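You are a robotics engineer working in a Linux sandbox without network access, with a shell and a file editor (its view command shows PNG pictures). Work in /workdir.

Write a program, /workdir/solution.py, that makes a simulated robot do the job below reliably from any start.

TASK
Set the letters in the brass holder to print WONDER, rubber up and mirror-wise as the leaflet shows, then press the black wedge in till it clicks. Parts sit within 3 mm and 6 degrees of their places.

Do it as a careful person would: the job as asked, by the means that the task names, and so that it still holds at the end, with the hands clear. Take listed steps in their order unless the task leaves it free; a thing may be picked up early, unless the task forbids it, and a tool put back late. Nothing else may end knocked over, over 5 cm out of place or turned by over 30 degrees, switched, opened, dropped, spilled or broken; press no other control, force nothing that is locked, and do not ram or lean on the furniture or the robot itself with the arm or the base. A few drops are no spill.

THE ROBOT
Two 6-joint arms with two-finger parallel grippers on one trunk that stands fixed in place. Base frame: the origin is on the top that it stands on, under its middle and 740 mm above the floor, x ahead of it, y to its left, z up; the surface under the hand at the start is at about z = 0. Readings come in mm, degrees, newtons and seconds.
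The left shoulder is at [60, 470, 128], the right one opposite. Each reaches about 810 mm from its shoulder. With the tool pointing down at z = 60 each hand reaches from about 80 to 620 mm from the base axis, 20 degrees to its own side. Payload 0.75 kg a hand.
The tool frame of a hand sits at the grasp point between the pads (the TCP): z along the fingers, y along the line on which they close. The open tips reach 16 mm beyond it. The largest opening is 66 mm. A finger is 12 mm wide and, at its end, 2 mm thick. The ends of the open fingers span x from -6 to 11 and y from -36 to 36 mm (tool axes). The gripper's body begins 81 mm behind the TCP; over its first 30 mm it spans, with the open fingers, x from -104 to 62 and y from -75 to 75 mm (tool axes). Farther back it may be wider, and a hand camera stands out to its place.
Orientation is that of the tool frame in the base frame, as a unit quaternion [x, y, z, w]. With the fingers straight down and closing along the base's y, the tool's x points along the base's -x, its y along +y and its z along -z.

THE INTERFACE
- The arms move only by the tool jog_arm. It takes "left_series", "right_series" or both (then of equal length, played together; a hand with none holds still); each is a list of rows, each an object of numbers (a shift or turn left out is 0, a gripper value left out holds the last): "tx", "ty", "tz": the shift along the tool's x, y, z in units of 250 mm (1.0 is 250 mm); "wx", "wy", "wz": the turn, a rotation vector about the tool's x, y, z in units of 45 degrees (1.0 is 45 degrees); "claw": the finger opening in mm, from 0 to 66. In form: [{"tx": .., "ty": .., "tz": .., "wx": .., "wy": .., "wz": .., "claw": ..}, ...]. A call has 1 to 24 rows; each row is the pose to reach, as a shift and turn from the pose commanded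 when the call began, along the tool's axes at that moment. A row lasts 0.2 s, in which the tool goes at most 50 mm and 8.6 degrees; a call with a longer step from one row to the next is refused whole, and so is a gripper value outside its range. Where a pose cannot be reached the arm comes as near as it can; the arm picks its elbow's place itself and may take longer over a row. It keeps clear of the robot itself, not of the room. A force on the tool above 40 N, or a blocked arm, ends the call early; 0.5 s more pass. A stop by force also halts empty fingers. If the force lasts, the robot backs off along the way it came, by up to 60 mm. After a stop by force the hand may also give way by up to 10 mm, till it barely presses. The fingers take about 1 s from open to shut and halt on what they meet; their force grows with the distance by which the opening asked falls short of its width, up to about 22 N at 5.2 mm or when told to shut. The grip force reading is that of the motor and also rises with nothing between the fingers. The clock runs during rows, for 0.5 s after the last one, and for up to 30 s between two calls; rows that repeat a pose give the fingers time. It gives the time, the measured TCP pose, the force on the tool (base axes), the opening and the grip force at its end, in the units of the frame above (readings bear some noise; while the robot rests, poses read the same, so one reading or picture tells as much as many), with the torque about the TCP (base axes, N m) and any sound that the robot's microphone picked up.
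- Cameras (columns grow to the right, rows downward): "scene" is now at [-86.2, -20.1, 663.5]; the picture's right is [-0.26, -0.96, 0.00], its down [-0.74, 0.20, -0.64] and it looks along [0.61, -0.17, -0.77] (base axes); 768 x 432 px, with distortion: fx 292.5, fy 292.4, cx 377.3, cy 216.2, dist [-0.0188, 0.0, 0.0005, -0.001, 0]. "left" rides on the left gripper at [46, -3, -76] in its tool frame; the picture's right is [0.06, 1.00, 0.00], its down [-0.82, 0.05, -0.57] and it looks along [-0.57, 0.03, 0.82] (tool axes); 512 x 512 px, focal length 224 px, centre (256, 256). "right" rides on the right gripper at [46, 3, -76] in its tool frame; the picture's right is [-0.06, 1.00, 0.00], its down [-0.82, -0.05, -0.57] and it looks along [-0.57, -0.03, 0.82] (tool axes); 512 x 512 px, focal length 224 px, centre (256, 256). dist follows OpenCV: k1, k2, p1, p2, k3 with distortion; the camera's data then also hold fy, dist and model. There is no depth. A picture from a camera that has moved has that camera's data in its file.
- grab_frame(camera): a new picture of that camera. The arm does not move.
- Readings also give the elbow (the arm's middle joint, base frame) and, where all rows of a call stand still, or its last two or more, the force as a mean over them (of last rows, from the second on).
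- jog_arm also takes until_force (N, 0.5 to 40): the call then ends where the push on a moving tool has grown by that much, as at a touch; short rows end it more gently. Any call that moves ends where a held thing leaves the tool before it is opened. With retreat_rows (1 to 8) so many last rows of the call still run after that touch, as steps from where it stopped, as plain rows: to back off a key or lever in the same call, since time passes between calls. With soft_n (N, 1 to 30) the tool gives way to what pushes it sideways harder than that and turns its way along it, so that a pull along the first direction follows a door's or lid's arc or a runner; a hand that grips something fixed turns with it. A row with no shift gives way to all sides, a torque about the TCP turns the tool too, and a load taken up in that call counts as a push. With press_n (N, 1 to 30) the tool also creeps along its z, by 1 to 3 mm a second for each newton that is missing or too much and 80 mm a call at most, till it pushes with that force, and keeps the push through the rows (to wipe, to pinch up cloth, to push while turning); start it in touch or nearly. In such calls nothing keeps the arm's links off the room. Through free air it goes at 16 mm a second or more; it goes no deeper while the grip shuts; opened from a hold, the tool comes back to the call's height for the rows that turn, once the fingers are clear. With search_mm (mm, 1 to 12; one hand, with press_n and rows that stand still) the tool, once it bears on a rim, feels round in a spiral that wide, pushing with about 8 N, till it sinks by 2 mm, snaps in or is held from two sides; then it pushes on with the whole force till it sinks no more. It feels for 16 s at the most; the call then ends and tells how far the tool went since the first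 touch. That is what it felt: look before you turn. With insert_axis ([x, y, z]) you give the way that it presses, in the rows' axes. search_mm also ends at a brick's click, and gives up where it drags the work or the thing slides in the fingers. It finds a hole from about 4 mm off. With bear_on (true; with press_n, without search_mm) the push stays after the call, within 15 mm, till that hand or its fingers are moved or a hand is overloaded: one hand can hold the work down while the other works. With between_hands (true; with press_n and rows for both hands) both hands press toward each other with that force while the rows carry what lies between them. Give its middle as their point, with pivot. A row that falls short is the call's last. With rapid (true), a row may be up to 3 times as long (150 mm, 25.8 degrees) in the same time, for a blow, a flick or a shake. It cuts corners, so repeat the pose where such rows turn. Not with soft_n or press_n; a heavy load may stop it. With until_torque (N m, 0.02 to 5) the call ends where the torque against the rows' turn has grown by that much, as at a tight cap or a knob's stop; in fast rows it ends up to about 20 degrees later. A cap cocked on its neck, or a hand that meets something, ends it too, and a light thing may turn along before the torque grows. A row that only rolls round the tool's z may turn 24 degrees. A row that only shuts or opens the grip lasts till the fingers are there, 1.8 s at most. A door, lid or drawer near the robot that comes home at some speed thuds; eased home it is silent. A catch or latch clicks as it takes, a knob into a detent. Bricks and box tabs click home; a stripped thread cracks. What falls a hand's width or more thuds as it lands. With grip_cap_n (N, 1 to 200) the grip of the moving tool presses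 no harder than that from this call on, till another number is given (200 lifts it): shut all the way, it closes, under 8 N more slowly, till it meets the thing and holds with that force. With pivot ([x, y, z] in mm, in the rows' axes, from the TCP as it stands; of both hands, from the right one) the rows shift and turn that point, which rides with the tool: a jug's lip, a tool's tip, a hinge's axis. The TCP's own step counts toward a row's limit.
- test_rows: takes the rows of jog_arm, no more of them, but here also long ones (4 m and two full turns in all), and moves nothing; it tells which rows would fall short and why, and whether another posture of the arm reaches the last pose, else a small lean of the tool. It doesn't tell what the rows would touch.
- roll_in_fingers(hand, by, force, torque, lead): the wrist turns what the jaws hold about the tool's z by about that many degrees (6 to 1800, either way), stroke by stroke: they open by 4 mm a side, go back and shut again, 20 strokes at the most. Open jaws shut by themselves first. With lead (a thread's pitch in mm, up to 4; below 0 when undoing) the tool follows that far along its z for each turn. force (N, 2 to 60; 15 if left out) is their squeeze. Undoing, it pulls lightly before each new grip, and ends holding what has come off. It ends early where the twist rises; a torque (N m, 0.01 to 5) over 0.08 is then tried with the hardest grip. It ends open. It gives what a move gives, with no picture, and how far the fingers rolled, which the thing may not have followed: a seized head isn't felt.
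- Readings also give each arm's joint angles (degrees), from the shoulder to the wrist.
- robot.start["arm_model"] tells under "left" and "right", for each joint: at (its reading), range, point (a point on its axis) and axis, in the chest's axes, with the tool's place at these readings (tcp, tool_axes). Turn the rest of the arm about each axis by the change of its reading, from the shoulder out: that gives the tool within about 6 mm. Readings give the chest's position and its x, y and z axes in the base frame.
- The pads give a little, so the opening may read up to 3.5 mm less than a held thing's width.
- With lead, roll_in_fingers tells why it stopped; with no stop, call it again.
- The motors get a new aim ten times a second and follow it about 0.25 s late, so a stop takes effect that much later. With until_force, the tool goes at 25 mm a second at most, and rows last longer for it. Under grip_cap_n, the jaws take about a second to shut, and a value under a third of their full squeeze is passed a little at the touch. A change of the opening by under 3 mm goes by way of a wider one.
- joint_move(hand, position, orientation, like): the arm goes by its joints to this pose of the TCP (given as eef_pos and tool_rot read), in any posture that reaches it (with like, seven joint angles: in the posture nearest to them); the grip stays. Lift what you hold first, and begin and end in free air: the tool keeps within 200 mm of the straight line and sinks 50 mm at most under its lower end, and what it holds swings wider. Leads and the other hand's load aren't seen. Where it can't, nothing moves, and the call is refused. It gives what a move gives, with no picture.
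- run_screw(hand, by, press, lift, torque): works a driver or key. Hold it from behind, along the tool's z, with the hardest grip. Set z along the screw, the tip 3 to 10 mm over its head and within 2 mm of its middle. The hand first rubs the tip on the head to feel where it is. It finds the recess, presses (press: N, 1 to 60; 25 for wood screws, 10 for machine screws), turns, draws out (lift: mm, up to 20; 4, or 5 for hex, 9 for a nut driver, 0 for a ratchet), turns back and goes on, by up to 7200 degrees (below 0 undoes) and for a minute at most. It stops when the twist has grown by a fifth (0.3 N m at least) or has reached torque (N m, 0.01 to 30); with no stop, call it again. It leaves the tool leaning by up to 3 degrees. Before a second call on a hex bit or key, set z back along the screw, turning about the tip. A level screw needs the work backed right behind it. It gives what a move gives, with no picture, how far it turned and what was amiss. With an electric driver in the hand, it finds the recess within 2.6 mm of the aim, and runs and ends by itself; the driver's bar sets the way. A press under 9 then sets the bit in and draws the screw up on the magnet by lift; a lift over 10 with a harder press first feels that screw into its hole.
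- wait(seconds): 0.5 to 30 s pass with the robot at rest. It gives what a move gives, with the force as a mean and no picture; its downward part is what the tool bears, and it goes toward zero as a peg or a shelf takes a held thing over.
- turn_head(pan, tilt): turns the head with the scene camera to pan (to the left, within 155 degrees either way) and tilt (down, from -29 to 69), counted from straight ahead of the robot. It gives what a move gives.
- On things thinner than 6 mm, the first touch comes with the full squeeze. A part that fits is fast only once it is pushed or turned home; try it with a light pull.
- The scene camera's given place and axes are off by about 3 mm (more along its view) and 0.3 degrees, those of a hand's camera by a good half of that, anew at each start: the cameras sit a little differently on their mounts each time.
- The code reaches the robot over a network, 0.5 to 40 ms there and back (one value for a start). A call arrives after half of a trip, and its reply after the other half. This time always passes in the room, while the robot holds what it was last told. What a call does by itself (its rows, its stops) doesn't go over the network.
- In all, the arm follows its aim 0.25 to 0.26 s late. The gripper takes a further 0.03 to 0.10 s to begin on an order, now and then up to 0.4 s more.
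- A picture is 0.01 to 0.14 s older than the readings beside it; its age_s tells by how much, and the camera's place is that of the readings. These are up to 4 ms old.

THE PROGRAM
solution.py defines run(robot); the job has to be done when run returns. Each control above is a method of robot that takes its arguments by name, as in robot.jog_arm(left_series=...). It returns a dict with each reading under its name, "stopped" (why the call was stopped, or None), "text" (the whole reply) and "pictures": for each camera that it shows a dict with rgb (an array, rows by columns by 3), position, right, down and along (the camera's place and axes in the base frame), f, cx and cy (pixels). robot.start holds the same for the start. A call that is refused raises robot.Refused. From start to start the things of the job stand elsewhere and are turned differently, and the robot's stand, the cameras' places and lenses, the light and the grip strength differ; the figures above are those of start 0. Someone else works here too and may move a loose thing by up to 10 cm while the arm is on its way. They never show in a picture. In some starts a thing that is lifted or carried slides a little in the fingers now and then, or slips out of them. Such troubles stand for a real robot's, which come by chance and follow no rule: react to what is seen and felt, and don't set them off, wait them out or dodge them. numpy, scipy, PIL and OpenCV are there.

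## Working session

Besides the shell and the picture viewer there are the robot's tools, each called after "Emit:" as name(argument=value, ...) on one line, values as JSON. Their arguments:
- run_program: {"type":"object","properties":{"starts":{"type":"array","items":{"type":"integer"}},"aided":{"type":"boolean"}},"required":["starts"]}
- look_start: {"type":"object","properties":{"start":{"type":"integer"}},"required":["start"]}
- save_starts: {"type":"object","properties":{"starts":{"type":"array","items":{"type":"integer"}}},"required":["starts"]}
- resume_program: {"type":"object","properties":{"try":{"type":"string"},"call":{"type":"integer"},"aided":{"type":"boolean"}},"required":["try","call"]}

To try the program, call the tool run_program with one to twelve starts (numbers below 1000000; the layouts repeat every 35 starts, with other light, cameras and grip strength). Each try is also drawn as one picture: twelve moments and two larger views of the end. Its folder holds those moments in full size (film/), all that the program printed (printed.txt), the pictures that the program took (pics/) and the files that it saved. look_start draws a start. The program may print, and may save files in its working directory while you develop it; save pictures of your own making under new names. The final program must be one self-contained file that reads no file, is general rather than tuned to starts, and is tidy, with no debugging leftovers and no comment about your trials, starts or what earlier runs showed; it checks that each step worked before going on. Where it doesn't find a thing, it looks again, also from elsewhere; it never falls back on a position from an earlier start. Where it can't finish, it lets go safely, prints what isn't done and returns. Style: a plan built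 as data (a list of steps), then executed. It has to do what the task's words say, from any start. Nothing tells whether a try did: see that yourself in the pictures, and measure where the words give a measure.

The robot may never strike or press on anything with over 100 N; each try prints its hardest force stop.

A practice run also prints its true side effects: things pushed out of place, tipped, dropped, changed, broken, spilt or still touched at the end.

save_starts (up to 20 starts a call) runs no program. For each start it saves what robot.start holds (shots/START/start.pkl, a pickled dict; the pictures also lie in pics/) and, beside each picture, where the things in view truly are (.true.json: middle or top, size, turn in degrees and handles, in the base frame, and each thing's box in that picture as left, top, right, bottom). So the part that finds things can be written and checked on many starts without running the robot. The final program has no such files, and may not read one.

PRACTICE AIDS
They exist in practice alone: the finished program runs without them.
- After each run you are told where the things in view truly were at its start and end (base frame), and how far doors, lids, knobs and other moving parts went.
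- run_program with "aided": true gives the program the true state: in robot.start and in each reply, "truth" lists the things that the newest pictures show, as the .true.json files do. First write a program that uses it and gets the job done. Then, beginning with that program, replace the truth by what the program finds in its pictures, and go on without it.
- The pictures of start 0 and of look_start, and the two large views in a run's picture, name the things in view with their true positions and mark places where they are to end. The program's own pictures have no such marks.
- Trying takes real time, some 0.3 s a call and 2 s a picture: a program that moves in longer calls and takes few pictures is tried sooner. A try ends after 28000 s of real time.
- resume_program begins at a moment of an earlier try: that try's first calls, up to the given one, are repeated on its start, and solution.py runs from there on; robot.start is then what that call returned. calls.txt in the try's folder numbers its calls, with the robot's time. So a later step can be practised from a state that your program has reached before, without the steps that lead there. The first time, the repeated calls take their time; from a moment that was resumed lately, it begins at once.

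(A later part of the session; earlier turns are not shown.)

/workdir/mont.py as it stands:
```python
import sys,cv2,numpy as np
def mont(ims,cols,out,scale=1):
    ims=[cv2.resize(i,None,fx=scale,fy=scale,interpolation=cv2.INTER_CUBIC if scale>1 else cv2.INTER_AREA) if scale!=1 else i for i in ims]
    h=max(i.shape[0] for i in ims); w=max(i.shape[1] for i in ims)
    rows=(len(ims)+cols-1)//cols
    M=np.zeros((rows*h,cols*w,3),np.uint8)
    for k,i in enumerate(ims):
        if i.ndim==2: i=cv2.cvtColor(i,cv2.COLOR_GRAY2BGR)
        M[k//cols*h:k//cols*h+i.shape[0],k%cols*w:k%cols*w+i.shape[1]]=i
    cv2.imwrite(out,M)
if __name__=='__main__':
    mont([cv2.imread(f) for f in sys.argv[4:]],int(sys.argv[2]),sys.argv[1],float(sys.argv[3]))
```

```bash
cd /workdir; ls runs/027_start79 runs/027_start79/pics | head -70; cat runs/027_start79/printed.txt; grep -n "" runs/027_start79/res.txt | sed -n '/317 /,$p' | head -50; echo; tail -80 runs/027_start48/res.txt | cut -c1-200
```

```text
runs/027_start79:
calls.txt
film
film.png
log.pkl
pics
printed.txt
rec.pkl
res.txt
solution.py

runs/027_start79/pics:
000_left.json
000_left.png
000_right.json
000_right.png
000_scene.json
000_scene.png
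005_left.json
005_left.png
008_right.json
008_right.png
010_scene.json
010_scene.png
012_right.json
012_right.png
063_right.json
063_right.png
065_right.json
065_right.png
070_right.json
070_right.png
087_right.json
087_right.png
103_right.json
103_right.png
124_right.json
124_right.png
152_right.json
152_right.png
154_right.json
154_right.png
159_right.json
159_right.png
173_right.json
173_right.png
185_right.json
185_right.png
205_right.json
205_right.png
207_right.json
207_right.png
230_right.json
230_right.png
233_right.json
233_right.png
239_right.json
239_right.png
252_right.json
252_right.png
264_right.json
264_right.png
283_right.json
283_right.png
293_right.json
293_right.png
295_right.json
295_right.png
299_right.json
299_right.png
Trying to set the N: the N is not where it was.
Trying to set the N: the N is no longer there.
Trying to set the N: the N has left the fingers.
Trying to set the N: stopped in row 1 (right hand): the held thing left the tool; the commanded pose is now the measured one.
Trying to set the N: the N is nowhere to be seen.
Trying to set the N: the N is nowhere to be seen.
Trying to set the N: the N is nowhere to be seen.
Trying to set the N: the N is nowhere to be seen.
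Trying to set the N: the N is nowhere to be seen.
Trying to set the N: the N is nowhere to be seen.
Not done: set the N; set the O; set the W; press the wedge in till it clicks; take the hands away.
calls 911 clock 1004.9 cpu 69
71:317   193   !! insert the N has left the fingers
72:317   193  recover 
73:318   194  STOP stopped in row 1 (right hand): the held thing left the tool; the commanded pose is now the measured one
74:318   194  recover 
75:322   199  survey -> S(343,-457,91) O(435,-222,148) wedge(299,-511,110) W(397,-97,55) A(264,-63,-87) strangers [] H [ 178.2 -323.8   -1.8] [-0. -0. 49.]
76:322   199  pick N
77:324   200   survey -> S(343,-457,91) O(435,-222,148) wedge(299,-511,110) W(397,-97,55) A(264,-63,-87) strangers [] H [ 178.2 -323.8   -1.8] [-0. -0. 49.]
78:326   201   survey -> S(343,-457,91) O(435,-222,148) wedge(299,-511,110) W(397,-97,55) A(264,-63,-87) strangers [] H [ 178.2 -323.8   -1.8] [-0. -0. 49.]
79:331   205   study -> S(343,-457,91) O(435,-222,148) wedge(299,-511,110) W(397,-97,55) A(264,-63,-87) strangers [] off [-0.   0.5  0.5 -0.1  0.4  0. ]
80:343   207   study -> S(343,-457,91) O(435,-222,148) wedge(298,-509,110) W(397,-97,55) A(264,-63,-87) strangers [] off [-0.   0.5  0.5 -0.1  0.4  0. ]
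81:346   210   study -> O(435,-222,148) wedge(300,-513,110) W(397,-97,55) A(264,-63,-87) S(337,-458,93) strangers [] off [-0.   0.5  0.5 -0.1  0.4  0. ]
82:351   212   study -> O(435,-222,148) wedge(300,-513,110) W(397,-97,55) A(264,-63,-87) S(342,-452,92) strangers [] off [-0.   0.5  0.5 -0.1  0.4  0. ]
83:356   215   study -> O(435,-222,148) wedge(300,-513,110) W(397,-97,55) A(264,-63,-87) S(342,-452,92) strangers [] off [-0.   0.5  0.5 -0.1  0.4  0. ]
84:358   217   study -> O(435,-222,148) wedge(300,-513,110) W(397,-97,55) A(264,-63,-87) S(342,-452,92) strangers [] off [-0.   0.5  0.5 -0.1  0.4  0. ]
85:361   222   study -> O(435,-222,148) wedge(300,-513,110) W(397,-97,55) A(264,-63,-87) S(334,-462,92) strangers [] off [-0.   0.5  0.5 -0.1  0.5  0. ]
86:365   230   study -> O(435,-222,148) wedge(300,-513,110) W(397,-97,55) A(264,-63,-87) S(334,-462,92) strangers [] off [0. 0. 0. 0. 0. 0.]
87:367   234   study -> O(435,-222,148) wedge(300,-513,110) W(397,-97,55) A(264,-63,-87) S(334,-462,92) strangers [] off [0. 0. 0. 0. 0. 0.]
88:372   244   study -> wedge(300,-513,110) W(397,-97,55) A(264,-63,-87) S(334,-462,92) O(430,-222,148) strangers [] off [-0.   0.4  0.4 -0.1  0.4  0. ]
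89:374   246   study -> wedge(300,-513,110) W(397,-97,55) A(264,-63,-87) O(430,-222,148) S(338,-466,92) strangers [] off [-0.   0.5  0.5 -0.1  0.5  0. ]
90:376   250   study -> wedge(300,-513,110) A(264,-63,-87) S(338,-466,92) W(395,-99,55) O(435,-224,148) strangers [] off [-0.   0.5  0.5 -0.1  0.5  0. ]
91:378   254   study -> wedge(300,-513,110) A(264,-63,-87) S(338,-466,92) W(395,-99,55) O(435,-224,148) strangers [] off [-0.   0.5  0.5 -0.1  0.5  0. ]
92:381   260   study -> wedge(302,-514,111) A(264,-63,-87) S(338,-466,92) W(395,-99,55) O(435,-224,148) strangers [] off [-0.   0.5  0.5 -0.1  0.5  0. ]
93:383   265   study -> wedge(302,-514,111) A(264,-63,-87) S(338,-466,92) O(435,-224,148) W(399,-99,54) strangers [] off [-0.   0.5  0.5 -0.1  0.4  0.2]
94:385   267   study -> wedge(302,-514,111) A(264,-63,-87) S(338,-466,92) O(435,-224,148) W(395,-93,55) strangers [] off [ 0.   0.5  0.5 -0.2  0.4  0.3]
95:387   269   study -> wedge(302,-514,111) A(264,-63,-87) S(338,-466,92) O(430,-216,147) W(395,-93,55) strangers [] off [ 0.   0.5  0.5 -0.2  0.4  0.3]
96:389   272   study -> wedge(302,-514,111) S(338,-466,92) O(430,-216,147) A(267,-70,-87) W(399,-94,55) strangers [] off [ 0.   0.5  0.5 -0.2  0.4  0.3]
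97:391   275   study -> wedge(302,-514,111) S(338,-466,92) O(430,-216,147) W(399,-94,55) A(272,-66,-88) strangers [(285, 205)] off [ 0.   0.5  0.5 -0.2  0.4  0.3]
98:397   288   study -> wedge(302,-514,111) S(338,-466,92) O(430,-216,147) W(399,-94,55) A(272,-66,-88) strangers [(294, 203), (395, 219)] off [0. 0. 0. 0. 0. 0.]
99:400   297   study -> wedge(302,-514,111) S(338,-466,92) O(430,-216,147) W(399,-94,55) A(272,-66,-88) strangers [(303, 204)] off [0. 0. 0. 0. 0. 0.]
100:402   301   study -> wedge(302,-514,111) S(338,-466,92) O(430,-216,147) W(399,-94,55) A(272,-66,-88) strangers [(303, 204)] off [0. 0. 0. 0. 0. 0.]
101:404   305   study -> wedge(302,-514,111) S(338,-466,92) O(430,-216,147) W(399,-94,55) A(272,-66,-88) strangers [(303, 204)] off [0. 0. 0. 0. 0. 0.]
102:407   313   study -> wedge(302,-514,111) S(338,-466,92) O(430,-216,147) W(399,-94,55) A(272,-66,-88) strangers [(303, 204)] off [0. 0. 0. 0. 0. 0.]
103:410   321   study -> wedge(302,-514,111) S(338,-466,92) O(430,-216,147) W(399,-94,55) A(272,-66,-88) strangers [(303, 204)] off [0. 0. 0. 0. 0. 0.]
104:415   334   study -> wedge(302,-514,111) S(338,-466,92) O(430,-216,147) W(399,-94,55) A(272,-66,-88) strangers [(303, 204)] off [ 0.   0.5  0.5 -0.2  0.4  0.3]
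105:415   334   !! pick the N is nowhere to be seen
106:415   334  recover 
107:418   339  survey -> wedge(302,-514,111) S(338,-466,92) O(430,-216,147) W(399,-94,55) A(272,-66,-88) strangers [(303, 204)] H [ 178.2 -323.8   -1.8] [-0. -0. 49.]
108:418   339  pick N
109:422   346   study -> wedge(302,-514,111) S(338,-466,92) O(430,-216,147) W(399,-94,55) A(272,-66,-88) strangers [(400, 174), (295, 202)] off [0. 0. 0. 0. 0. 0.]
110:424   348   study -> wedge(302,-514,111) S(338,-466,92) O(430,-216,147) W(399,-94,55) A(272,-66,-88) strangers [(299, 198)] off [0. 0. 0. 0. 0. 0.]
111:428   356   survey -> wedge(302,-514,111) S(338,-466,92) O(430,-216,147) W(399,-94,55) A(272,-66,-88) strangers [(299, 198)] H [ 178.2 -323.8   -1.8] [-0. -0. 49.]
112:430   361   study -> wedge(302,-514,111) S(338,-466,92) O(430,-216,147) W(399,-94,55) A(272,-66,-88) strangers [(288, 208), (392, 221)] off [0. 0. 0. 0. 0. 0.]
113:432   364   study -> wedge(302,-514,111) S(338,-466,92) O(430,-216,147) W(399,-94,55) A(272,-66,-88) strangers [(301, 209)] off [0. 0. 0. 0. 0. 0.]
114:436   371   survey -> wedge(302,-514,111) S(338,-466,92) O(430,-216,147) W(399,-94,55) A(272,-66,-88) strangers [(301, 209)] H [ 178.2 -323.8   -1.8] [-0. -0. 49.]
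115:438   376   study -> wedge(302,-514,111) S(338,-466,92) O(430,-216,147) W(399,-94,55) A(272,-66,-88) strangers [(286, 209)] off [0. 0. 0. 0. 0. 0.]
116:445   385   study -> wedge(302,-514,111) S(338,-466,92) O(430,-216,147) W(399,-94,55) A(272,-66,-88) strangers [(286, 209)] off [ 0.   0.5  0.5 -0.2  0.4  0.3]
117:456   387   study -> wedge(298,-510,110) S(338,-466,92) O(430,-216,147) W(399,-94,55) A(272,-66,-88) strangers [(286, 209)] off [ 0.   0.5  0.5 -0.2  0.4  0.3]
118:459   389   study -> wedge(300,-513,110) O(430,-216,147) W(399,-94,55) A(272,-66,-88) S(337,-458,92) strangers [(286, 209)] off [ 0.   0.5  0.5 -0.2  0.4  0.3]
119:465   392   study -> wedge(300,-513,110) O(430,-216,147) W(399,-94,55) A(272,-66,-88) S(341,-453,93) strangers [(286, 209)] off [ 0.   0.5  0.5 -0.2  0.4  0.3]
120:470   395   study -> wedge(300,-513,110) O(430,-216,147) W(399,-94,55) A(272,-66,-88) S(341,-453,93) strangers [(286, 209)] off [ 0.   0.5  0.5 -0.2  0.4  0.3]

876  1306   study -> A(273,-28,-88) S(334,-408,88) strangers [] off [ 0.1 -0.7 -0.7  0.5 -1.4 -0.3]
878  1310   study -> A(273,-28,-88) S(340,-414,91) strangers [] off [ 0.1 -0.7 -0.7  0.5 -1.4 -0.3]
880  1313   study -> A(273,-28,-88) S(340,-414,91) strangers [] off [ 0.1 -0.7 -0.7  0.5 -1.4 -0.3]
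882  1318   study -> A(273,-28,-88) S(340,-414,91) strangers [] off [ 0.1 -0.7 -0.7  0.5 -1.4 -0.3]
884  1320   study -> A(273,-28,-88) S(340,-414,91) strangers [] off [ 0.1 -0.7 -0.7  0.5 -1.4 -0.3]
886  1322   study -> A(273,-28,-88) S(340,-414,91) strangers [] off [ 0.1 -0.7 -0.7  0.5 -1.4 -0.3]
889  1332   study -> A(273,-28,-88) S(340,-414,91) strangers [(298, 220)] off [ 0.1 -0.7 -0.7  0.5 -1.4 -0.3]
895  1347   study -> A(273,-28,-88) S(340,-414,91) strangers [] off [-0.2 -0.7 -0.7  3.7 -0.7  1.5]
897  1350   study -> A(273,-28,-88) S(340,-414,91) strangers [] off [-0.2 -0.7 -0.7  3.7 -0.7  1.5]
902  1360   study -> A(273,-28,-88) S(344,-419,90) strangers [] off [ 0.1 -0.7 -0.7  0.5 -1.4 -0.3]
904  1364   study -> S(344,-419,90) A(278,-29,-88) strangers [] off [ 0.1 -0.7 -0.7  0.5 -1.4 -0.3]
906  1366   study -> S(344,-419,90) A(278,-29,-88) strangers [] off [ 0.1 -0.7 -0.7  0.5 -1.4 -0.3]
908  1369   study -> S(344,-419,90) A(272,-26,-88) strangers [] off [ 0.1 -0.7 -0.7  0.5 -1.4 -0.3]
910  1371   study -> S(344,-419,90) A(272,-26,-88) strangers [] off [ 0.1 -0.7 -0.7  0.5 -1.4 -0.3]
912  1374   study -> S(344,-419,90) A(272,-26,-88) strangers [] off [ 0.1 -0.7 -0.7  0.5 -1.4 -0.3]
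914  1375   study -> S(344,-419,90) A(272,-26,-88) strangers [] off [ 0.1 -0.7 -0.7  0.5 -1.4 -0.3]
914  1375   !! pick the wedge is nowhere to be seen
914  1375  recover 
917  1380  survey -> S(344,-419,90) A(272,-26,-88) strangers [] H [339.6  -0.1  -1.5] [-0.  -0.  79.4]
917  1380  pick wedge
919  1382   survey -> S(344,-419,90) A(272,-26,-88) strangers [] H [339.6  -0.1  -1.5] [-0.  -0.  79.4]
921  1383   survey -> S(344,-419,90) A(272,-26,-88) strangers [] H [339.6  -0.1  -1.5] [-0.  -0.  79.4]
924  1389   study -> S(344,-419,90) A(273,-28,-89) strangers [] off [ 0.1 -0.7 -0.7  0.5 -1.4 -0.3]
935  1397   study -> S(344,-419,90) A(273,-28,-89) strangers [] off [ 0.1 -0.7 -0.7  0.5 -1.4 -0.3]
943  1399   study -> S(344,-419,90) A(273,-28,-89) strangers [] off [ 0.1 -0.7 -0.7  0.5 -1.4 -0.3]
946  1402   study -> A(273,-28,-89) S(333,-409,90) strangers [] off [ 0.1 -0.7 -0.7  0.5 -1.4 -0.3]
948  1404   study -> A(273,-28,-89) S(335,-408,88) strangers [] off [ 0.1 -0.7 -0.7  0.5 -1.4 -0.3]
951  1410   study -> A(273,-28,-89) S(335,-408,88) strangers [] off [ 0.1 -0.7 -0.7  0.5 -1.4 -0.3]
954  1416   study -> A(273,-28,-89) S(333,-415,91) strangers [] off [ 0.1 -0.7 -0.7  0.5 -1.4 -0.3]
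958  1426   study -> A(273,-28,-89) S(333,-415,91) strangers [] off [-0.2 -0.7 -0.7  3.7 -0.7  1.5]
966  1434   study -> A(273,-28,-89) S(333,-415,91) strangers [] off [ 0.1 -0.7 -0.7  0.5 -1.4 -0.3]
970  1438   study -> A(273,-28,-89) S(333,-415,91) strangers [] off [ 0.1 -0.7 -0.7  0.5 -1.4 -0.3]
972  1443   study -> A(273,-28,-89) S(339,-414,91) strangers [] off [ 0.1 -0.7 -0.7  0.5 -1.4 -0.3]
974  1446   study -> A(273,-28,-89) S(339,-414,91) strangers [] off [ 0.1 -0.7 -0.7  0.5 -1.4 -0.3]
976  1450   study -> A(273,-28,-89) S(339,-414,91) strangers [] off [ 0.1 -0.7 -0.7  0.5 -1.4 -0.3]
978  1453   study -> A(273,-28,-89) S(339,-414,91) strangers [] off [ 0.1 -0.7 -0.7  0.5 -1.4 -0.3]
980  1455   study -> A(273,-28,-89) S(339,-414,91) strangers [] off [ 0.1 -0.7 -0.7  0.5 -1.4 -0.3]
983  1464   study -> A(273,-28,-89) S(339,-414,91) strangers [(298, 220)] off [ 0.1 -0.7 -0.7  0.5 -1.4 -0.3]
989  1480   study -> A(273,-28,-89) S(339,-414,91) strangers [] off [-0.2 -0.7 -0.7  3.7 -0.7  1.5]
991  1483   study -> A(273,-28,-89) S(339,-414,91) strangers [] off [-0.2 -0.7 -0.7  3.7 -0.7  1.5]
996  1492   study -> A(273,-28,-89) S(344,-418,91) strangers [] off [ 0.1 -0.7 -0.7  0.5 -1.4 -0.3]
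998  1497   study -> S(344,-418,91) A(278,-28,-87) strangers [] off [ 0.1 -0.7 -0.7  0.5 -1.4 -0.3]
1000  1498   study -> S(344,-418,91) A(278,-28,-87) strangers [] off [ 0.1 -0.7 -0.7  0.5 -1.4 -0.3]
1002  1501   study -> S(344,-418,91) A(272,-26,-88) strangers [] off [ 0.1 -0.7 -0.7  0.5 -1.4 -0.3]
1004  1503   study -> S(344,-418,91) A(272,-26,-88) strangers [] off [ 0.1 -0.7 -0.7  0.5 -1.4 -0.3]
1006  1506   study -> S(344,-418,91) A(272,-26,-88) strangers [] off [ 0.1 -0.7 -0.7  0.5 -1.4 -0.3]
1008  1508   study -> S(344,-418,91) A(272,-26,-88) strangers [] off [ 0.1 -0.7 -0.7  0.5 -1.4 -0.3]
1008  1508   !! pick the wedge is nowhere to be seen
1008  1508  recover 
1011  1513  survey -> S(344,-418,91) A(272,-26,-88) strangers [] H [339.6  -0.1  -1.5] [-0.  -0.  79.4]
1011  1513  pick wedge
1013  1514   survey -> S(344,-418,91) A(272,-26,-88) strangers [] H [339.6  -0.1  -1.5] [-0.  -0.  79.4]
1015  1515   survey -> S(344,-418,91) A(272,-26,-88) strangers [] H [339.6  -0.1  -1.5] [-0.  -0.  79.4]
1018  1521   study -> S(344,-418,91) A(273,-27,-89) strangers [] off [ 0.1 -0.7 -0.7  0.5 -1.4 -0.3]
1029  1529   study -> S(344,-418,91) A(273,-27,-89) strangers [] off [ 0.1 -0.7 -0.7  0.5 -1.4 -0.3]
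1037  1531   study -> S(344,-418,91) A(273,-27,-89) strangers [] off [ 0.1 -0.7 -0.7  0.5 -1.4 -0.3]
1040  1534   study -> A(273,-27,-89) S(333,-408,91) strangers [] off [ 0.1 -0.7 -0.7  0.5 -1.4 -0.3]
1042  1536   study -> A(273,-27,-89) S(335,-407,89) strangers [] off [ 0.1 -0.7 -0.7  0.5 -1.4 -0.3]
1045  1543   study -> A(273,-27,-89) S(335,-407,89) strangers [] off [ 0.1 -0.7 -0.7  0.5 -1.4 -0.3]
1050  1554   study -> A(273,-27,-89) S(335,-407,89) strangers [(408, 209)] off [-0.2 -0.7 -0.7  3.7 -0.7  1.5]
1052  1556   study -> A(273,-27,-89) S(335,-407,89) strangers [] off [-0.2 -0.7 -0.7  3.7 -0.7  1.5]
1056  1564   study -> A(273,-27,-89) S(335,-407,89) strangers [] off [ 0.1 -0.7 -0.7  0.5 -1.4 -0.3]
1058  1567   study -> A(273,-27,-89) S(335,-407,89) strangers [] off [ 0.1 -0.7 -0.7  0.5 -1.4 -0.3]
1060  1571   study -> A(273,-27,-89) S(335,-407,89) strangers [] off [ 0.1 -0.7 -0.7  0.5 -1.4 -0.3]
1062  1575   study -> A(273,-27,-89) S(340,-414,91) strangers [] off [ 0.1 -0.7 -0.7  0.5 -1.4 -0.3]
1064  1578   study -> A(273,-27,-89) S(340,-414,91) strangers [] off [ 0.1 -0.7 -0.7  0.5 -1.4 -0.3]
1066  1583   study -> A(273,-27,-89) S(340,-414,91) strangers [] off [ 0.1 -0.7 -0.7  0.5 -1.4 -0.3]
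1068  1585   study -> A(273,-27,-89) S(340,-414,91) strangers [] off [ 0.1 -0.7 -0.7  0.5 -1.4 -0.3]
1070  1587   study -> S(340,-414,91) A(269,-26,-88) strangers [] off [ 0.1 -0.7 -0.7  0.5 -1.5 -0.3]
1072  1591   study -> S(340,-414,91) A(274,-31,-89) strangers [] off [ 0.1 -0.7 -0.7  0.5 -1.5 -0.3]
1074  1594   study -> S(340,-414,91) A(275,-28,-88) strangers [] off [ 0.1 -0.7 -0.7  0.5 -1.5 -0.3]
1076  1597   study -> S(340,-414,91) A(275,-28,-88) strangers [] off [ 0.1 -0.7 -0.7  0.5 -1.5 -0.3]
1078  1602   study -> S(340,-414,91) A(275,-28,-88) strangers [] off [ 0.1 -0.7 -0.7  0.5 -1.5 -0.3]
1080  1604   study -> S(340,-414,91) A(275,-28,-88) strangers [] off [ 0.1 -0.7 -0.7  0.5 -1.5 -0.3]
1082  1607   study -> S(340,-414,91) A(275,-28,-88) strangers [] off [ 0.1 -0.7 -0.7  0.5 -1.5 -0.3]
1084  1609   study -> S(340,-414,91) A(275,-28,-88) strangers [] off [ 0.1 -0.7 -0.7  0.5 -1.5 -0.3]
1086  1611   study -> S(340,-414,91) A(275,-28,-88) strangers [] off [ 0.1 -0.7 -0.7  0.5 -1.5 -0.3]
1088  1613   study -> S(340,-414,91) A(275,-28,-88) strangers [] off [ 0.1 -0.7 -0.7  0.5 -1.5 -0.3]
1088  1613   !! pick the wedge is nowhere to be seen
1088  1613  recover 
```

```bash
cd /workdir; cat off.py pic.py ed.py sm.py build.py; cat q7.py
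```

```text
# offline helpers: rebuild views of a logged run
import sys,pickle,re,time,json,cv2; sys.path.insert(0,'/workdir')
from core import *
from pic import files,full
from mont import mont
np.set_printoptions(suppress=True,precision=1,linewidth=200)
class Run:
    def __init__(s,run):
        s.run=run=full(run); s.F=files(run); s.start,s.log=pickle.load(open(f'runs/{run}/log.pkl','rb')); s.Refused=Exception
        s.arms={h:Arm(s,h,[]) for h in SIDE}; s.lines=open(f'runs/{run}/res.txt').read().splitlines()
        for h in SIDE:
            n=[n for n in s.F if h in s.F[n]][0]; s.at(n); s.arms[h].calibrate()
    def at(s,n):
        f=s.F[n]; j=json.load(open(f.replace('.png','.json'))); j['rgb']=cv2.imread(f)[...,::-1].copy(); s.p=j
        rep=[l[3] for l in s.log if l[0]<n and 'clock' in l[3] and 'right_eef_pos' in l[3]]
        for a in s.arms.values(): a.reply=rep[-1] if rep else s.start
        s.hand='left' if 'left' in f else 'right'
    def grab_frame(s,camera): return {'pictures':{camera:s.p}}
    def view(s,n):
        s.at(n); return s.arms[s.hand].look()
    def truth(s,n):
        return {t['name']:t for t in [l for l in s.log if l[0]==n][0][3].get('truth') or []}
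def overlay(v,shape,place,blind=None,brass=False,box=(200,140,310,280),k=3,label=''):
    x0,y0,x1,y1=box
    im=cv2.resize(np.uint8(np.clip(v.rgb[y0:y1,x0:x1,::-1],0,255)),None,fx=k,fy=k,interpolation=cv2.INTER_CUBIC)
    pts,ways,ch=v.edge_points(shape,place,blind)
    if len(pts):
        e,o,c=v.find_edges(place,pts,ways,ch,2,brass)
        for p,q,ok in zip(v.project(carry(place,pts)),e,c):
            cv2.circle(im,tuple(np.int32((p-(x0,y0)+.5)*k)),2,(0,255,0) if ok and np.linalg.norm(p-q)<1 else (0,0,255),-1)
    cv2.putText(im,label,(5,20),0,0.6,(255,0,0),2); return im
# pic.py run:n1,n2 run:n3 ... : montage of the pictures taken by (or last before) those call numbers
import sys,pickle,glob,cv2
from mont import mont
def files(run):
    st,log=pickle.load(open(f'runs/{run}/log.pkl','rb'))
    fs=sorted((f for f in glob.glob(f'runs/{run}/pics/*.png') if not f.split('/')[-1].startswith('000')),key=lambda f:int(f.split('/')[-1].split('_')[0]))
    ns=[l[0] for l in log if l[1]=='grab_frame']
    return dict(zip(ns,fs[len(fs)-len(ns):]))
def full(run): return run if '_' in run else sorted(glob.glob(f'runs/{int(run.split(".")[0]):03d}_start{run.split(".")[1]}'))[0][5:]
if __name__=='__main__':
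    ims=[]
    for a in sys.argv[1:]:
        run,ns=a.split(':'); F=files(full(run))
        for n in ns.split(','):
            k=max(k for k in F if k<=int(n)); im=cv2.imread(F[k]); im=im[:330,56:456] if im.shape[0]==512 else cv2.resize(im[:,120:644],(400,330)); im=im.copy(); cv2.putText(im,run+':'+str(k),(5,20),0,0.6,(0,255,0),2); ims.append(im)
    mont(ims,min(4 if len(ims)>6 or len(ims)==4 else 3,len(ims)),'my/m1.png',1 if len(ims)>2 else 1.5)
def sub(path, old, new):
    path='parts/'+path+'.py' if '.' not in path else path
    s=open(path).read(); assert s.count(old)==1,(path,old,s.count(old)); open(path,'w').write(s.replace(old,new))
def cut(path, start, end, new):
    path='parts/'+path+'.py' if '.' not in path else path
    s=open(path).read(); assert s.count(start)==1,(start,s.count(start)); a=s.index(start); b=s.index(end,a+1) if end else len(s)
    open(path,'w').write(s[:a]+new+s[b:])
# sm.py run... : one summary per try from printed.txt/res.txt
import sys,glob,re,os
for d in sorted((d for a in sys.argv[1:] for d in glob.glob(f'runs/{int(a):03d}_start*')),key=lambda d:(d[:8],int(d.split('start')[1]))):
    L=open(d+'/res.txt').read().splitlines() if os.path.exists(d+'/res.txt') else []
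    c=lambda k:sum(k in l for l in L)
    print(d[5:],'picks',c('pick ->'),'relays',c('put_down ->'),'slid',sum('SLID' in l and abs(float(re.search(r'\[(.*?)\]',l)[1].split()[2]))>2.5 for l in L),'thud',c('thud'),'short',c('SHORT'),'stop',c('STOP'),'leant',c('LEANT'),'maxF %.0f'%max([0]+[abs(float(x)) for l in L if ' push ' in l for x in re.search(r'F \[(.*?)\]',l)[1].split()]),'left',sum('pick ->' in l and ' left ' in l for l in L),'calls',L and L[-1].split()[0])
import glob
s=''.join(open(f).read() for f in sorted(glob.glob('/workdir/parts/p*.py')))
s=s.replace('@GLYPHS@',open('/workdir/my/glyphtext.txt').read())
open('/workdir/core.py','w').write(s.rstrip()+'\n')
# replay sight_holder on recorded states; compare with the truth (held piece relative to the holder)
from off import *
import glob
NAMES={c:f'letter {c.lower()} stamp' for c in 'WONDERAS'}; NAMES['wedge']='locking wedge'; NAMES['holder']='brass letter holder'
def tp(T,n):
    t=T.get(NAMES[n]); return t and upright(*t['centre'][:2],t['yaw'],t['foot_top_z'][0])
class J(Job):
    def __init__(s): pass
    def level(s,view,place,spread): s.raw=place; return place
def replay(run,only=None,lim=2.5):
  r=Run(run); rec=pickle.load(open(f'runs/{r.run}/rec.pkl','rb')); out=[]
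  for i,(n,name,a,k,st) in enumerate(rec):
    if name=='sight_holder' and (not only or n in only):
        v=r.view(n); v.camera=st['camera']; v.tool=st['tool']
        j=J(); j.room=Room(r.arms); j.arm=r.arms[r.hand]; j.arm.tilt_doubt=lambda: st['tilt']; j.held,j.hold=st['held'],st['hold']; j.room.holder=st['holder']; j.room.row=st['row']; j.room.slack=st['slack']; j.raw=None
        nxt=[q[4]['holder'] for q in rec[i+1:i+2]]
        try: j.sight_holder(v,*a,**k); res='ok' if j.raw is not None else 'skip'
        except Trouble as t: res='FAIL'
        d=carry(inverse(st['holder']),j.room.holder[:3,3]); e=carry(inverse(nxt[0]),j.room.holder[:3,3]) if nxt else np.zeros(3)
        T=r.truth(n); err=np.zeros(3)
        if st['held'] and tp(T,'holder') is not None and tp(T,st['held']) is not None and j.raw is not None:
            mid=(0,0,14); err=carry(inverse(j.raw)@v.tool@inverse(st['hold']),mid)-carry(inverse(tp(T,'holder')),T[NAMES[st['held']]]['centre']); out.append(err)
        if res!='ok' or abs(e[:2]).max()>2 or abs(err[0])>lim: print(r.run,n,a,st['held'],res,'moved',d,'vs old result',e,'ERR',err,flush=True)
  return out
if __name__=='__main__':
  out=[]
  for run in sys.argv[1:]: out+=replay(run)
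  print(len(out),np.mean(out,0),np.std(out,0))
```

```bash
cd /workdir; cat runs/027_start48/printed.txt | cut -c1-150; grep -n "STOP\|HEARD\|!!" runs/027_start48/res.txt | head -30 | cut -c1-170; n=$(grep -n "STOP" runs/027_start48/res.txt | tail -1 | cut -d: -f1); sed -n "$((n-28)),$((n+4))p" runs/027_start48/res.txt | cut -c1-190; sed -n 60,72p runs/027_start79/res.txt | cut -c1-190; ls runs/027_start79/film; python3 pic.py 27.79:315,322,331,372,376,378
```

```text
Trying to set the R: the R does not go down into the channel.
Trying to set the W: stopped in row 13 (right hand): the held thing left the tool; the commanded pose is now the measured one.
Trying to press the wedge in till it clicks: stopped in row 8 (left hand): the held thing left the tool; the commanded pose is now the measured one.
Trying to press the wedge in till it clicks: stopped in row 1 (left hand): the held thing left the tool; the commanded pose is now the measured one.
Trying to press the wedge in till it clicks: the wedge is nowhere to be seen.
Trying to press the wedge in till it clicks: the wedge is nowhere to be seen.
Trying to press the wedge in till it clicks: the wedge is nowhere to be seen.
Trying to press the wedge in till it clicks: the wedge is nowhere to be seen.
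Trying to press the wedge in till it clicks: the wedge is nowhere to be seen.
Trying to press the wedge in till it clicks: the wedge is nowhere to be seen.
Trying to press the wedge in till it clicks: the wedge is nowhere to be seen.
Trying to press the wedge in till it clicks: the wedge is nowhere to be seen.
Not done: press the wedge in till it clicks; take the hands away.
calls 1089 clock 1616.8 cpu 61
19: 35    49   !! insert the R does not go down into the channel
104:181   260   STOP stopped in row 13 (right hand): the held thing left the tool; the commanded pose is now the measured one
105:181   260   !! insert stopped in row 13 (right hand): the held thing left the tool; the commanded pose is now the measured one
133:229   335   STOP stopped in row 8 (left hand): the held thing left the tool; the commanded pose is now the measured one
134:229   335   !! insert stopped in row 8 (left hand): the held thing left the tool; the commanded pose is now the measured one
206:352   536   STOP stopped in row 1 (left hand): the held thing left the tool; the commanded pose is now the measured one
208:352   536   !! insert stopped in row 1 (left hand): the held thing left the tool; the commanded pose is now the measured one
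245:453   706   !! pick the wedge is nowhere to be seen
285:546   848   !! pick the wedge is nowhere to be seen
317:636   978   !! pick the wedge is nowhere to be seen
350:728  1109   !! pick the wedge is nowhere to be seen
382:824  1242   !! pick the wedge is nowhere to be seen
414:914  1375   !! pick the wedge is nowhere to be seen
445:1008  1508   !! pick the wedge is nowhere to be seen
476:1088  1613   !! pick the wedge is nowhere to be seen
316   500     push piece [ 0.5 -3.5 20.9] [-5.3  0.3  0. ] F [-1.2 -1.9  0.9] w 20.8
317   501     push piece [ 2.5  2.  18.9] [-4.6 -0.6  0.1] F [ 1.1  0.3 -0.9] w 20.8
318   502     push piece [-0.4  3.4 14.5] [-0.1  0.  -0.1] F [2.3 1.9 0.2] w 20.8
319   503     push piece [-0.7  2.9 14.1] [-0.2  0.5 -0.1] F [ 1.  -0.6  6.6] w 20.8
320   504     push piece [-1.   2.6 14.2] [-0.3  0.7 -0.1] F [-0.2 -0.9  5. ] w 20.8
321   505     push piece [-1.5  2.2 14.2] [-0.6  1.2 -0.2] F [0.9 0.2 7.2] w 20.8
322   506     push piece [-1.9  1.9 14. ] [-0.4  0.9 -0.1] F [6.  4.8 7.8] w 20.8
323   507     push piece [0.1 0.1 7.6] [-1.2  1.1 -0.3] F [-2.3 -3.9  0.2] w 20.8
324   508     push piece [ 0.6 -0.1  6.1] [-1.2  1.3 -0.1] F [-1.1 -3.9  4.7] w 20.8
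325   509     push piece [0.7 0.1 6. ] [-0.5  0.4 -0. ] F [3.1 2.2 1.5] w 20.8
326   510     push piece [ 0.5 -0.   6. ] [-0.8  0.8 -0.2] F [-1.  -2.6  5.9] w 20.8
327   511     push piece [ 0.3 -0.2  6.1] [-0.9  1.2 -0. ] F [ 0.9 -1.   9.2] w 20.8
328   512     push piece [ 0.1 -0.2  5.9] [-0.8  0.9  0.1] F [4.9 4.5 7.7] w 20.8
329   513     push piece [ 0.1 -0.3  5.8] [-0.8  0.9  0.3] F [ 5.7  1.8 12.4] w 20.8
330   514     push piece [-0.  -0.3  5.8] [-0.8  0.9  0.3] F [ 6.1  4.8 16. ] w 20.8
335   520     push piece [ 0.1 -0.  15.6] [-0.8  0.7 -0.1] F [-1.8 -1.3  6.1] w 19.2
336   520     push piece [-0.1 -0.4 15.6] [-1.1  1.  -0. ] F [-0.9 -1.   7.5] w 19.2
337   521     push piece [-0.9 -1.  16.5] [-1.1  0.8 -0.1] F [2.9 4.8 6.8] w 18.9
338   522     push piece [-1.3 -1.3 16.2] [-1.6  1.4  0. ] F [ 1.4 -0.3  9.2] w 19.2
339   524     push piece [-1.9 -1.3 16.1] [-1.2  1.1  0. ] F [ 5.5  6.8 13.3] w 19.2
340   525     push piece [-2.1 -1.4 15.9] [-1.3  1.1 -0.1] F [ 1.9  2.3 15.3] w 19.2
341   526     push piece [-2.3 -1.4 15.8] [-1.3  1.1  0. ] F [ 4.7  5.4 16.9] w 19.2
342   526     push piece [-2.4 -1.5 15.5] [-1.3  1.2  0. ] F [ 5.3  6.  20.7] w 19.2
343   527     push piece [-2.5 -1.5 15.4] [-1.4  1.1 -0.1] F [ 5.   5.1 21.4] w 19.2
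344   528     push piece [-2.9 -1.5 15.4] [-1.4  1.4 -0.2] F [ 6.6  7.4 19.8] w 19.2
345   528     push piece [-3.5 -1.8 14.3] [-1.6  1.4  0. ] F [ 5.8  6.7 21.4] w 19.5
350   534     push piece [-0.1 -0.  16.8] [-0.4  0.7  0.1] F [-0.2 -1.9  4.4] w 18.2
351   535     push piece [-0.4 -0.3 16.8] [-0.6  0.8 -0. ] F [-0.9 -0.2  4.4] w 18.2
352   536   STOP stopped in row 1 (left hand): the held thing left the tool; the commanded pose is now the measured one
352   536     push piece [-1.5  1.1 17.9] [-0.5  1.1 -0.1] F [0.6 1.9 1.7] w 0.0
352   536   !! insert stopped in row 1 (left hand): the held thing left the tool; the commanded pose is now the measured one
352   536  recover 
358   546  survey -> S(338,-413,91) A(271,-29,-88) strangers [(323, 214), (306, 5)] H [341.   11.5   1.2] [-0.  -0.  82.1]
291   167   study -> S(343,-457,91) A(264,-68,-87) O(435,-222,148) wedge(299,-511,110) W(397,-97,55) strangers [] off [ 0.   0.4  0.4 -0.   0.4  0. ]
291   167   !! pick the N is no longer there
291   167  recover 
294   172  survey -> S(343,-457,91) A(264,-68,-87) O(435,-222,148) wedge(299,-511,110) W(397,-97,55) strangers [(208, -117)] H [ 178.2 -323.8   -1.8] [-0. -0. 49.]
294   172  pick N
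296   176   study -> S(343,-457,91) O(435,-222,148) wedge(299,-511,110) W(397,-97,55) N(206,-113,107) A(265,-63,-88) strangers [] off [ 0.   0.4  0.4 -0.1  0.4  0. ]
306   181   study -> S(343,-457,91) O(435,-222,148) wedge(299,-511,110) W(397,-97,55) N(204,-112,107) A(264,-63,-87) strangers [] off [ 0.   0.4  0.4 -0.1  0.4  0. ]
306   181   sight_piece -> [ 205.  -112.9   -1.8] [ -0.    0.  107.5] true [ 207. -116.    0.] [  0.   0. 105.]
308   184   sight_piece -> [ 205.2 -113.3   -2.9] [ -0.    0.  107.3] true [ 207. -116.    0.] [  0.   0. 105.]
312   189  pick -> N right w 21.0 direct 1 hold [-3.1 -0.  31.5] pitch -0
314   189  insert N cost 0.0 slack 0 entry 15
317   193   !! insert the N has left the fingers
317   193  recover 
00_0s.png
01_45s.png
02_94s.png
03_151s.png
04_201s.png
05_317s.png
06_471s.png
07_564s.png
08_639s.png
09_762s.png
10_879s.png
11_1005s.png
```

View /workdir/runs/027_start79/film.png

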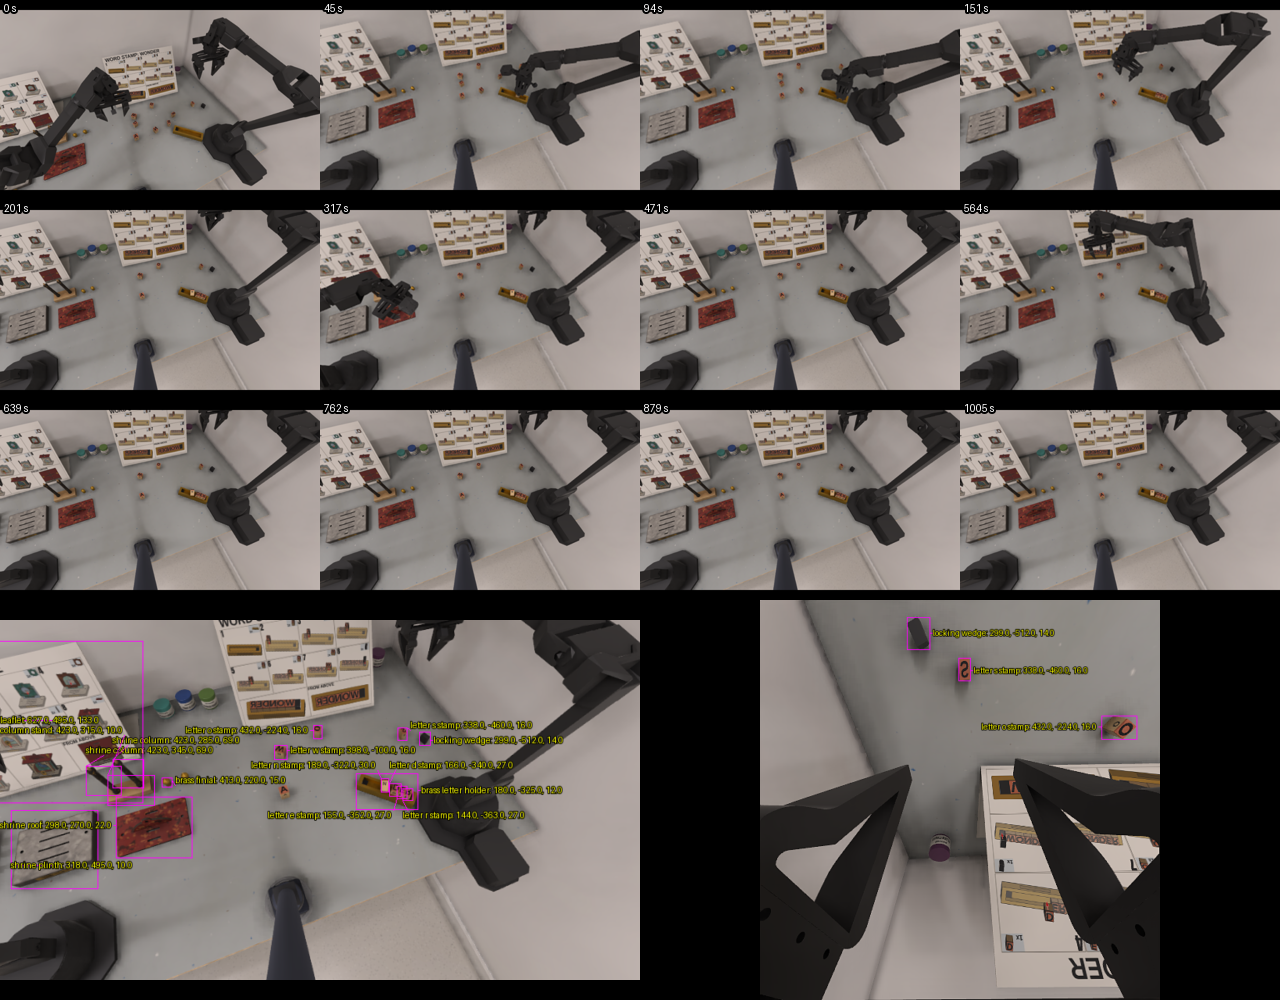

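```bash
cd /workdir; sed -n 100,206p runs/027_start48/res.txt | cut -c1-170 | grep -v "^.\{10,14\}study" | head -90; python3 pic.py 27.48:300,309,313,315,332,346
```

```text
176   252   sight_piece -> [ 218.3 -213.9   -1.8] [ -0.    0.  -45.7] true [ 212. -207.    0.] [  0.   0. -47.]
180   257     SLID [1.9 0.2 0.4] [ 0.1 -0.6 -0.2] {}
180   257  pick -> W right w 20.8 direct 1 hold [-6.9 -0.2 32.3] pitch 11
180   257  insert W cost 1.3 slack 0 entry 8
181   260   STOP stopped in row 13 (right hand): the held thing left the tool; the commanded pose is now the measured one
181   260   !! insert stopped in row 13 (right hand): the held thing left the tool; the commanded pose is now the measured one
181   260  recover 
185   266  survey -> wedge(221,-9,81) A(271,-29,-88) strangers [(323, 214), (335, -411), (224, -168)] H [339.3   1.   -1.7] [-0.  -0.  79.6]
185   266  pick W
191   274   sight_piece -> [ 230.4 -173.3   -1.1] [ -0.   -0.  -84.6] true [ 224. -165.    0.] [  0.   0. -86.]
193   277   sight_piece -> [ 230.1 -172.5   -1.8] [ -0.    0.  -84.5] true [ 224. -165.    0.] [  0.   0. -86.]
197   282     SLID [1.5 0.1 1.1] [-0.  -0.6 -0.2] {}
197   282  pick -> W right w 20.8 direct 1 hold [-5.8 -0.1 30.9] pitch 11
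197   282  insert W cost 1.3 slack 0 entry 8
200   289   sight_holder -> piece [-6.7 -0.1 66.1] [ 0.  -0.3 -0.2] TRUE W dxyz [-7.8  1.1 67. ] yaw 0 tilt 0
204   293   sight_holder -> piece [ 9.7 -3.  29.7] [-5.1 -0.3  0.2] TRUE W dxyz [ 8.9 -0.4 29. ] yaw 1 tilt 5
206   296     push piece [ 8.8 -3.7 23.8] [-5.3 -0.3 -0. ] F [ 2.  -1.3  0.3] w 20.8
207   297     push piece [ 8.3 -3.2 21.1] [-5.3 -0.3 -0. ] F [ 1.6 -0.2  0.5] w 20.8
208   298     push piece [ 9.4 -2.1 18.9] [-5.4 -0.6  0.1] F [ 2.3 -0.5  1.9] w 20.8
209   299     push piece [ 8.1 -1.  18.6] [-5.2 -0.3 -0.5] F [ 2.1 -1.7 -0.3] w 20.8
210   301     push piece [ 6.9 -0.2 12.2] [ 0.1  0.2 -0. ] F [-4.7  2.6 -0.6] w 20.8
211   304     push piece [-0.7  0.6 13.9] [-0.  -0.3  0.2] F [10.4 -2.7 -0.5] w 20.8
216   312  sight_holder -> [338.9  -1.   -2.1] [-0.  -0.  79.8] 
216   312  check_row -> slack 2.0 TRUE W dxyz [ 1.4  1.1 11. ] yaw 1 tilt 0
216   312  pick wedge
221   324   sight_piece -> [219.2   8.    0.8] [-0.   0.  84.1] true [216.   0.   0.] [  -0.   -0. -100.]
223   327   sight_piece -> [220.4   7.2   1.9] [-0.  -0.  84.2] true [216.   0.   0.] [  -0.   -0. -100.]
228   333  pick -> wedge left w 20.8 direct 1 hold [ 6.7 -0.  32.2] pitch 12
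228   333  insert wedge cost 0.5 slack 1 entry 1
229   335   STOP stopped in row 8 (left hand): the held thing left the tool; the commanded pose is now the measured one
229   335   !! insert stopped in row 8 (left hand): the held thing left the tool; the commanded pose is now the measured one
229   335  recover 
234   343  survey -> S(338,-413,91) A(272,-8,-85) strangers [(323, 214), (276, 52)] H [338.9  -1.   -2.1] [-0.  -0.  79.8]
234   343  pick wedge
241   361  pick -> None right w 34.9 direct 0 hold None
241   361  pick wedge
243   366   sight_holder -> [339.   -1.1  -2.1] [-0.  -0.  79.8] 
245   371   sight_piece -> [280.5  37.3   5.1] [-48.5  80.2  48.5] true [281.  57.   0.] [ -0.  -0. -93.]
247   374   sight_piece -> [280.4  37.6   5.5] [-48.5  80.2  48.5] true [281.  57.   0.] [ -0.  -0. -93.]
254   383  pick -> wedge right w 20.8 direct 0 hold [-15.5  -0.   17.8] pitch -91
254   383  put_down wedge
256   385     SLID [ 1.7 -0.  -0. ] [ 0.2 -1.2  0.1] {}
258   389     push piece [-204.2   61.7    8.3] [ 13.6  89.4 -13.5] F [-0.5  0.7  0.3] w 20.8
259   390     push piece [-202.7   60.2    8.5] [ 13.7  89.1 -14.1] F [-1.9  0.8 -0.4] w 20.8
260   391     push piece [-202.    60.     7.1] [ 13.2  88.5 -13.8] F [ 1.5 -1.1  6.5] w 20.8
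261   392     push piece [-201.8   60.1    6.8] [ 13.2  87.8 -13.8] F [-0.2 -0.4  7.7] w 20.8
264   397  put_down -> S(338,-413,91) A(275,-28,-88) wedge(253,-132,-124,L89) strangers [(323, 214)]
264   397  pick wedge
269   410  pick -> None left w 34.9 direct 0 hold None
269   410  pick wedge
274   423   sight_piece -> [ 261.2 -101.5    2.7] [ 88.1  54.8 -88.1] true [ 255. -110.    0.] [  -0.   -0. -119.]
276   425   sight_piece -> [259.5 -99.5   4.8] [ 88.  55. -88.] true [ 255. -110.    0.] [  -0.   -0. -119.]
280   431     SLID [-0.1 -0.6 -5.7] [-1.9 -2.4  0.5] {}
280   431  pick -> wedge right w 21.1 direct 0 hold [-10.3  -0.2  28.3] pitch -53
280   431  put_down wedge
285   444     push piece [-167.5   88.2    4.5] [-7.2 12.2 59.7] F [-0.6  0.4  5.8] w 21.1
286   445     push piece [-167.    88.3    4.3] [-7.7 11.8 59.3] F [-1.6 -0.4  8.8] w 20.8
289   449  put_down -> S(338,-413,91) A(264,-21,-87) wedge(230,-90,139) strangers [(323, 214), (303, -24)]
289   449  pick wedge
291   452   sight_holder -> [339.1   0.6  -1.7] [-0.  -0.  79.7] 
297   467   sight_piece -> [238.  -78.7  -2.8] [  0.  -0. 140.] true [242. -91.  50.] [  0.   0. -43.]
300   471   sight_piece -> [238.8 -78.2  -7.9] [  0.   -0.  140.3] true [242. -91.  50.] [  0.   0. -43.]
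305   478     SLID [-1.7  0.1  0.3] [ 0.   0.5 -0.2] {}
305   478  pick -> wedge left w 20.8 direct 1 hold [ 7.1 -0.  32.5] pitch 11
305   478  insert wedge cost 0.5 slack 1 entry 1
309   491     SLID [-0.   0.  -3.4] [-0. -0.  0.] {'on_brass': True}
309   491   sight_holder -> piece [26.4 -1.8 55.8] [-0.5  0.4 -2.8] TRUE wedge dxyz [26.4 -1.3 65. ] yaw -2 tilt 179
312   495   sight_holder -> piece [ 1.6 -4.6 32. ] [-4.2 -0.8 -0.2] TRUE wedge dxyz [ 0.2 -2.8 41. ] yaw 1 tilt 176
316   500     push piece [ 0.5 -3.5 20.9] [-5.3  0.3  0. ] F [-1.2 -1.9  0.9] w 20.8
317   501     push piece [ 2.5  2.  18.9] [-4.6 -0.6  0.1] F [ 1.1  0.3 -0.9] w 20.8
318   502     push piece [-0.4  3.4 14.5] [-0.1  0.  -0.1] F [2.3 1.9 0.2] w 20.8
319   503     push piece [-0.7  2.9 14.1] [-0.2  0.5 -0.1] F [ 1.  -0.6  6.6] w 20.8
320   504     push piece [-1.   2.6 14.2] [-0.3  0.7 -0.1] F [-0.2 -0.9  5. ] w 20.8
321   505     push piece [-1.5  2.2 14.2] [-0.6  1.2 -0.2] F [0.9 0.2 7.2] w 20.8
322   506     push piece [-1.9  1.9 14. ] [-0.4  0.9 -0.1] F [6.  4.8 7.8] w 20.8
323   507     push piece [0.1 0.1 7.6] [-1.2  1.1 -0.3] F [-2.3 -3.9  0.2] w 20.8
324   508     push piece [ 0.6 -0.1  6.1] [-1.2  1.3 -0.1] F [-1.1 -3.9  4.7] w 20.8
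325   509     push piece [0.7 0.1 6. ] [-0.5  0.4 -0. ] F [3.1 2.2 1.5] w 20.8
326   510     push piece [ 0.5 -0.   6. ] [-0.8  0.8 -0.2] F [-1.  -2.6  5.9] w 20.8
327   511     push piece [ 0.3 -0.2  6.1] [-0.9  1.2 -0. ] F [ 0.9 -1.   9.2] w 20.8
328   512     push piece [ 0.1 -0.2  5.9] [-0.8  0.9  0.1] F [4.9 4.5 7.7] w 20.8
329   513     push piece [ 0.1 -0.3  5.8] [-0.8  0.9  0.3] F [ 5.7  1.8 12.4] w 20.8
330   514     push piece [-0.  -0.3  5.8] [-0.8  0.9  0.3] F [ 6.1  4.8 16. ] w 20.8
335   520     push piece [ 0.1 -0.  15.6] [-0.8  0.7 -0.1] F [-1.8 -1.3  6.1] w 19.2
336   520     push piece [-0.1 -0.4 15.6] [-1.1  1.  -0. ] F [-0.9 -1.   7.5] w 19.2
337   521     push piece [-0.9 -1.  16.5] [-1.1  0.8 -0.1] F [2.9 4.8 6.8] w 18.9
338   522     push piece [-1.3 -1.3 16.2] [-1.6  1.4  0. ] F [ 1.4 -0.3  9.2] w 19.2
339   524     push piece [-1.9 -1.3 16.1] [-1.2  1.1  0. ] F [ 5.5  6.8 13.3] w 19.2
340   525     push piece [-2.1 -1.4 15.9] [-1.3  1.1 -0.1] F [ 1.9  2.3 15.3] w 19.2
341   526     push piece [-2.3 -1.4 15.8] [-1.3  1.1  0. ] F [ 4.7  5.4 16.9] w 19.2
```

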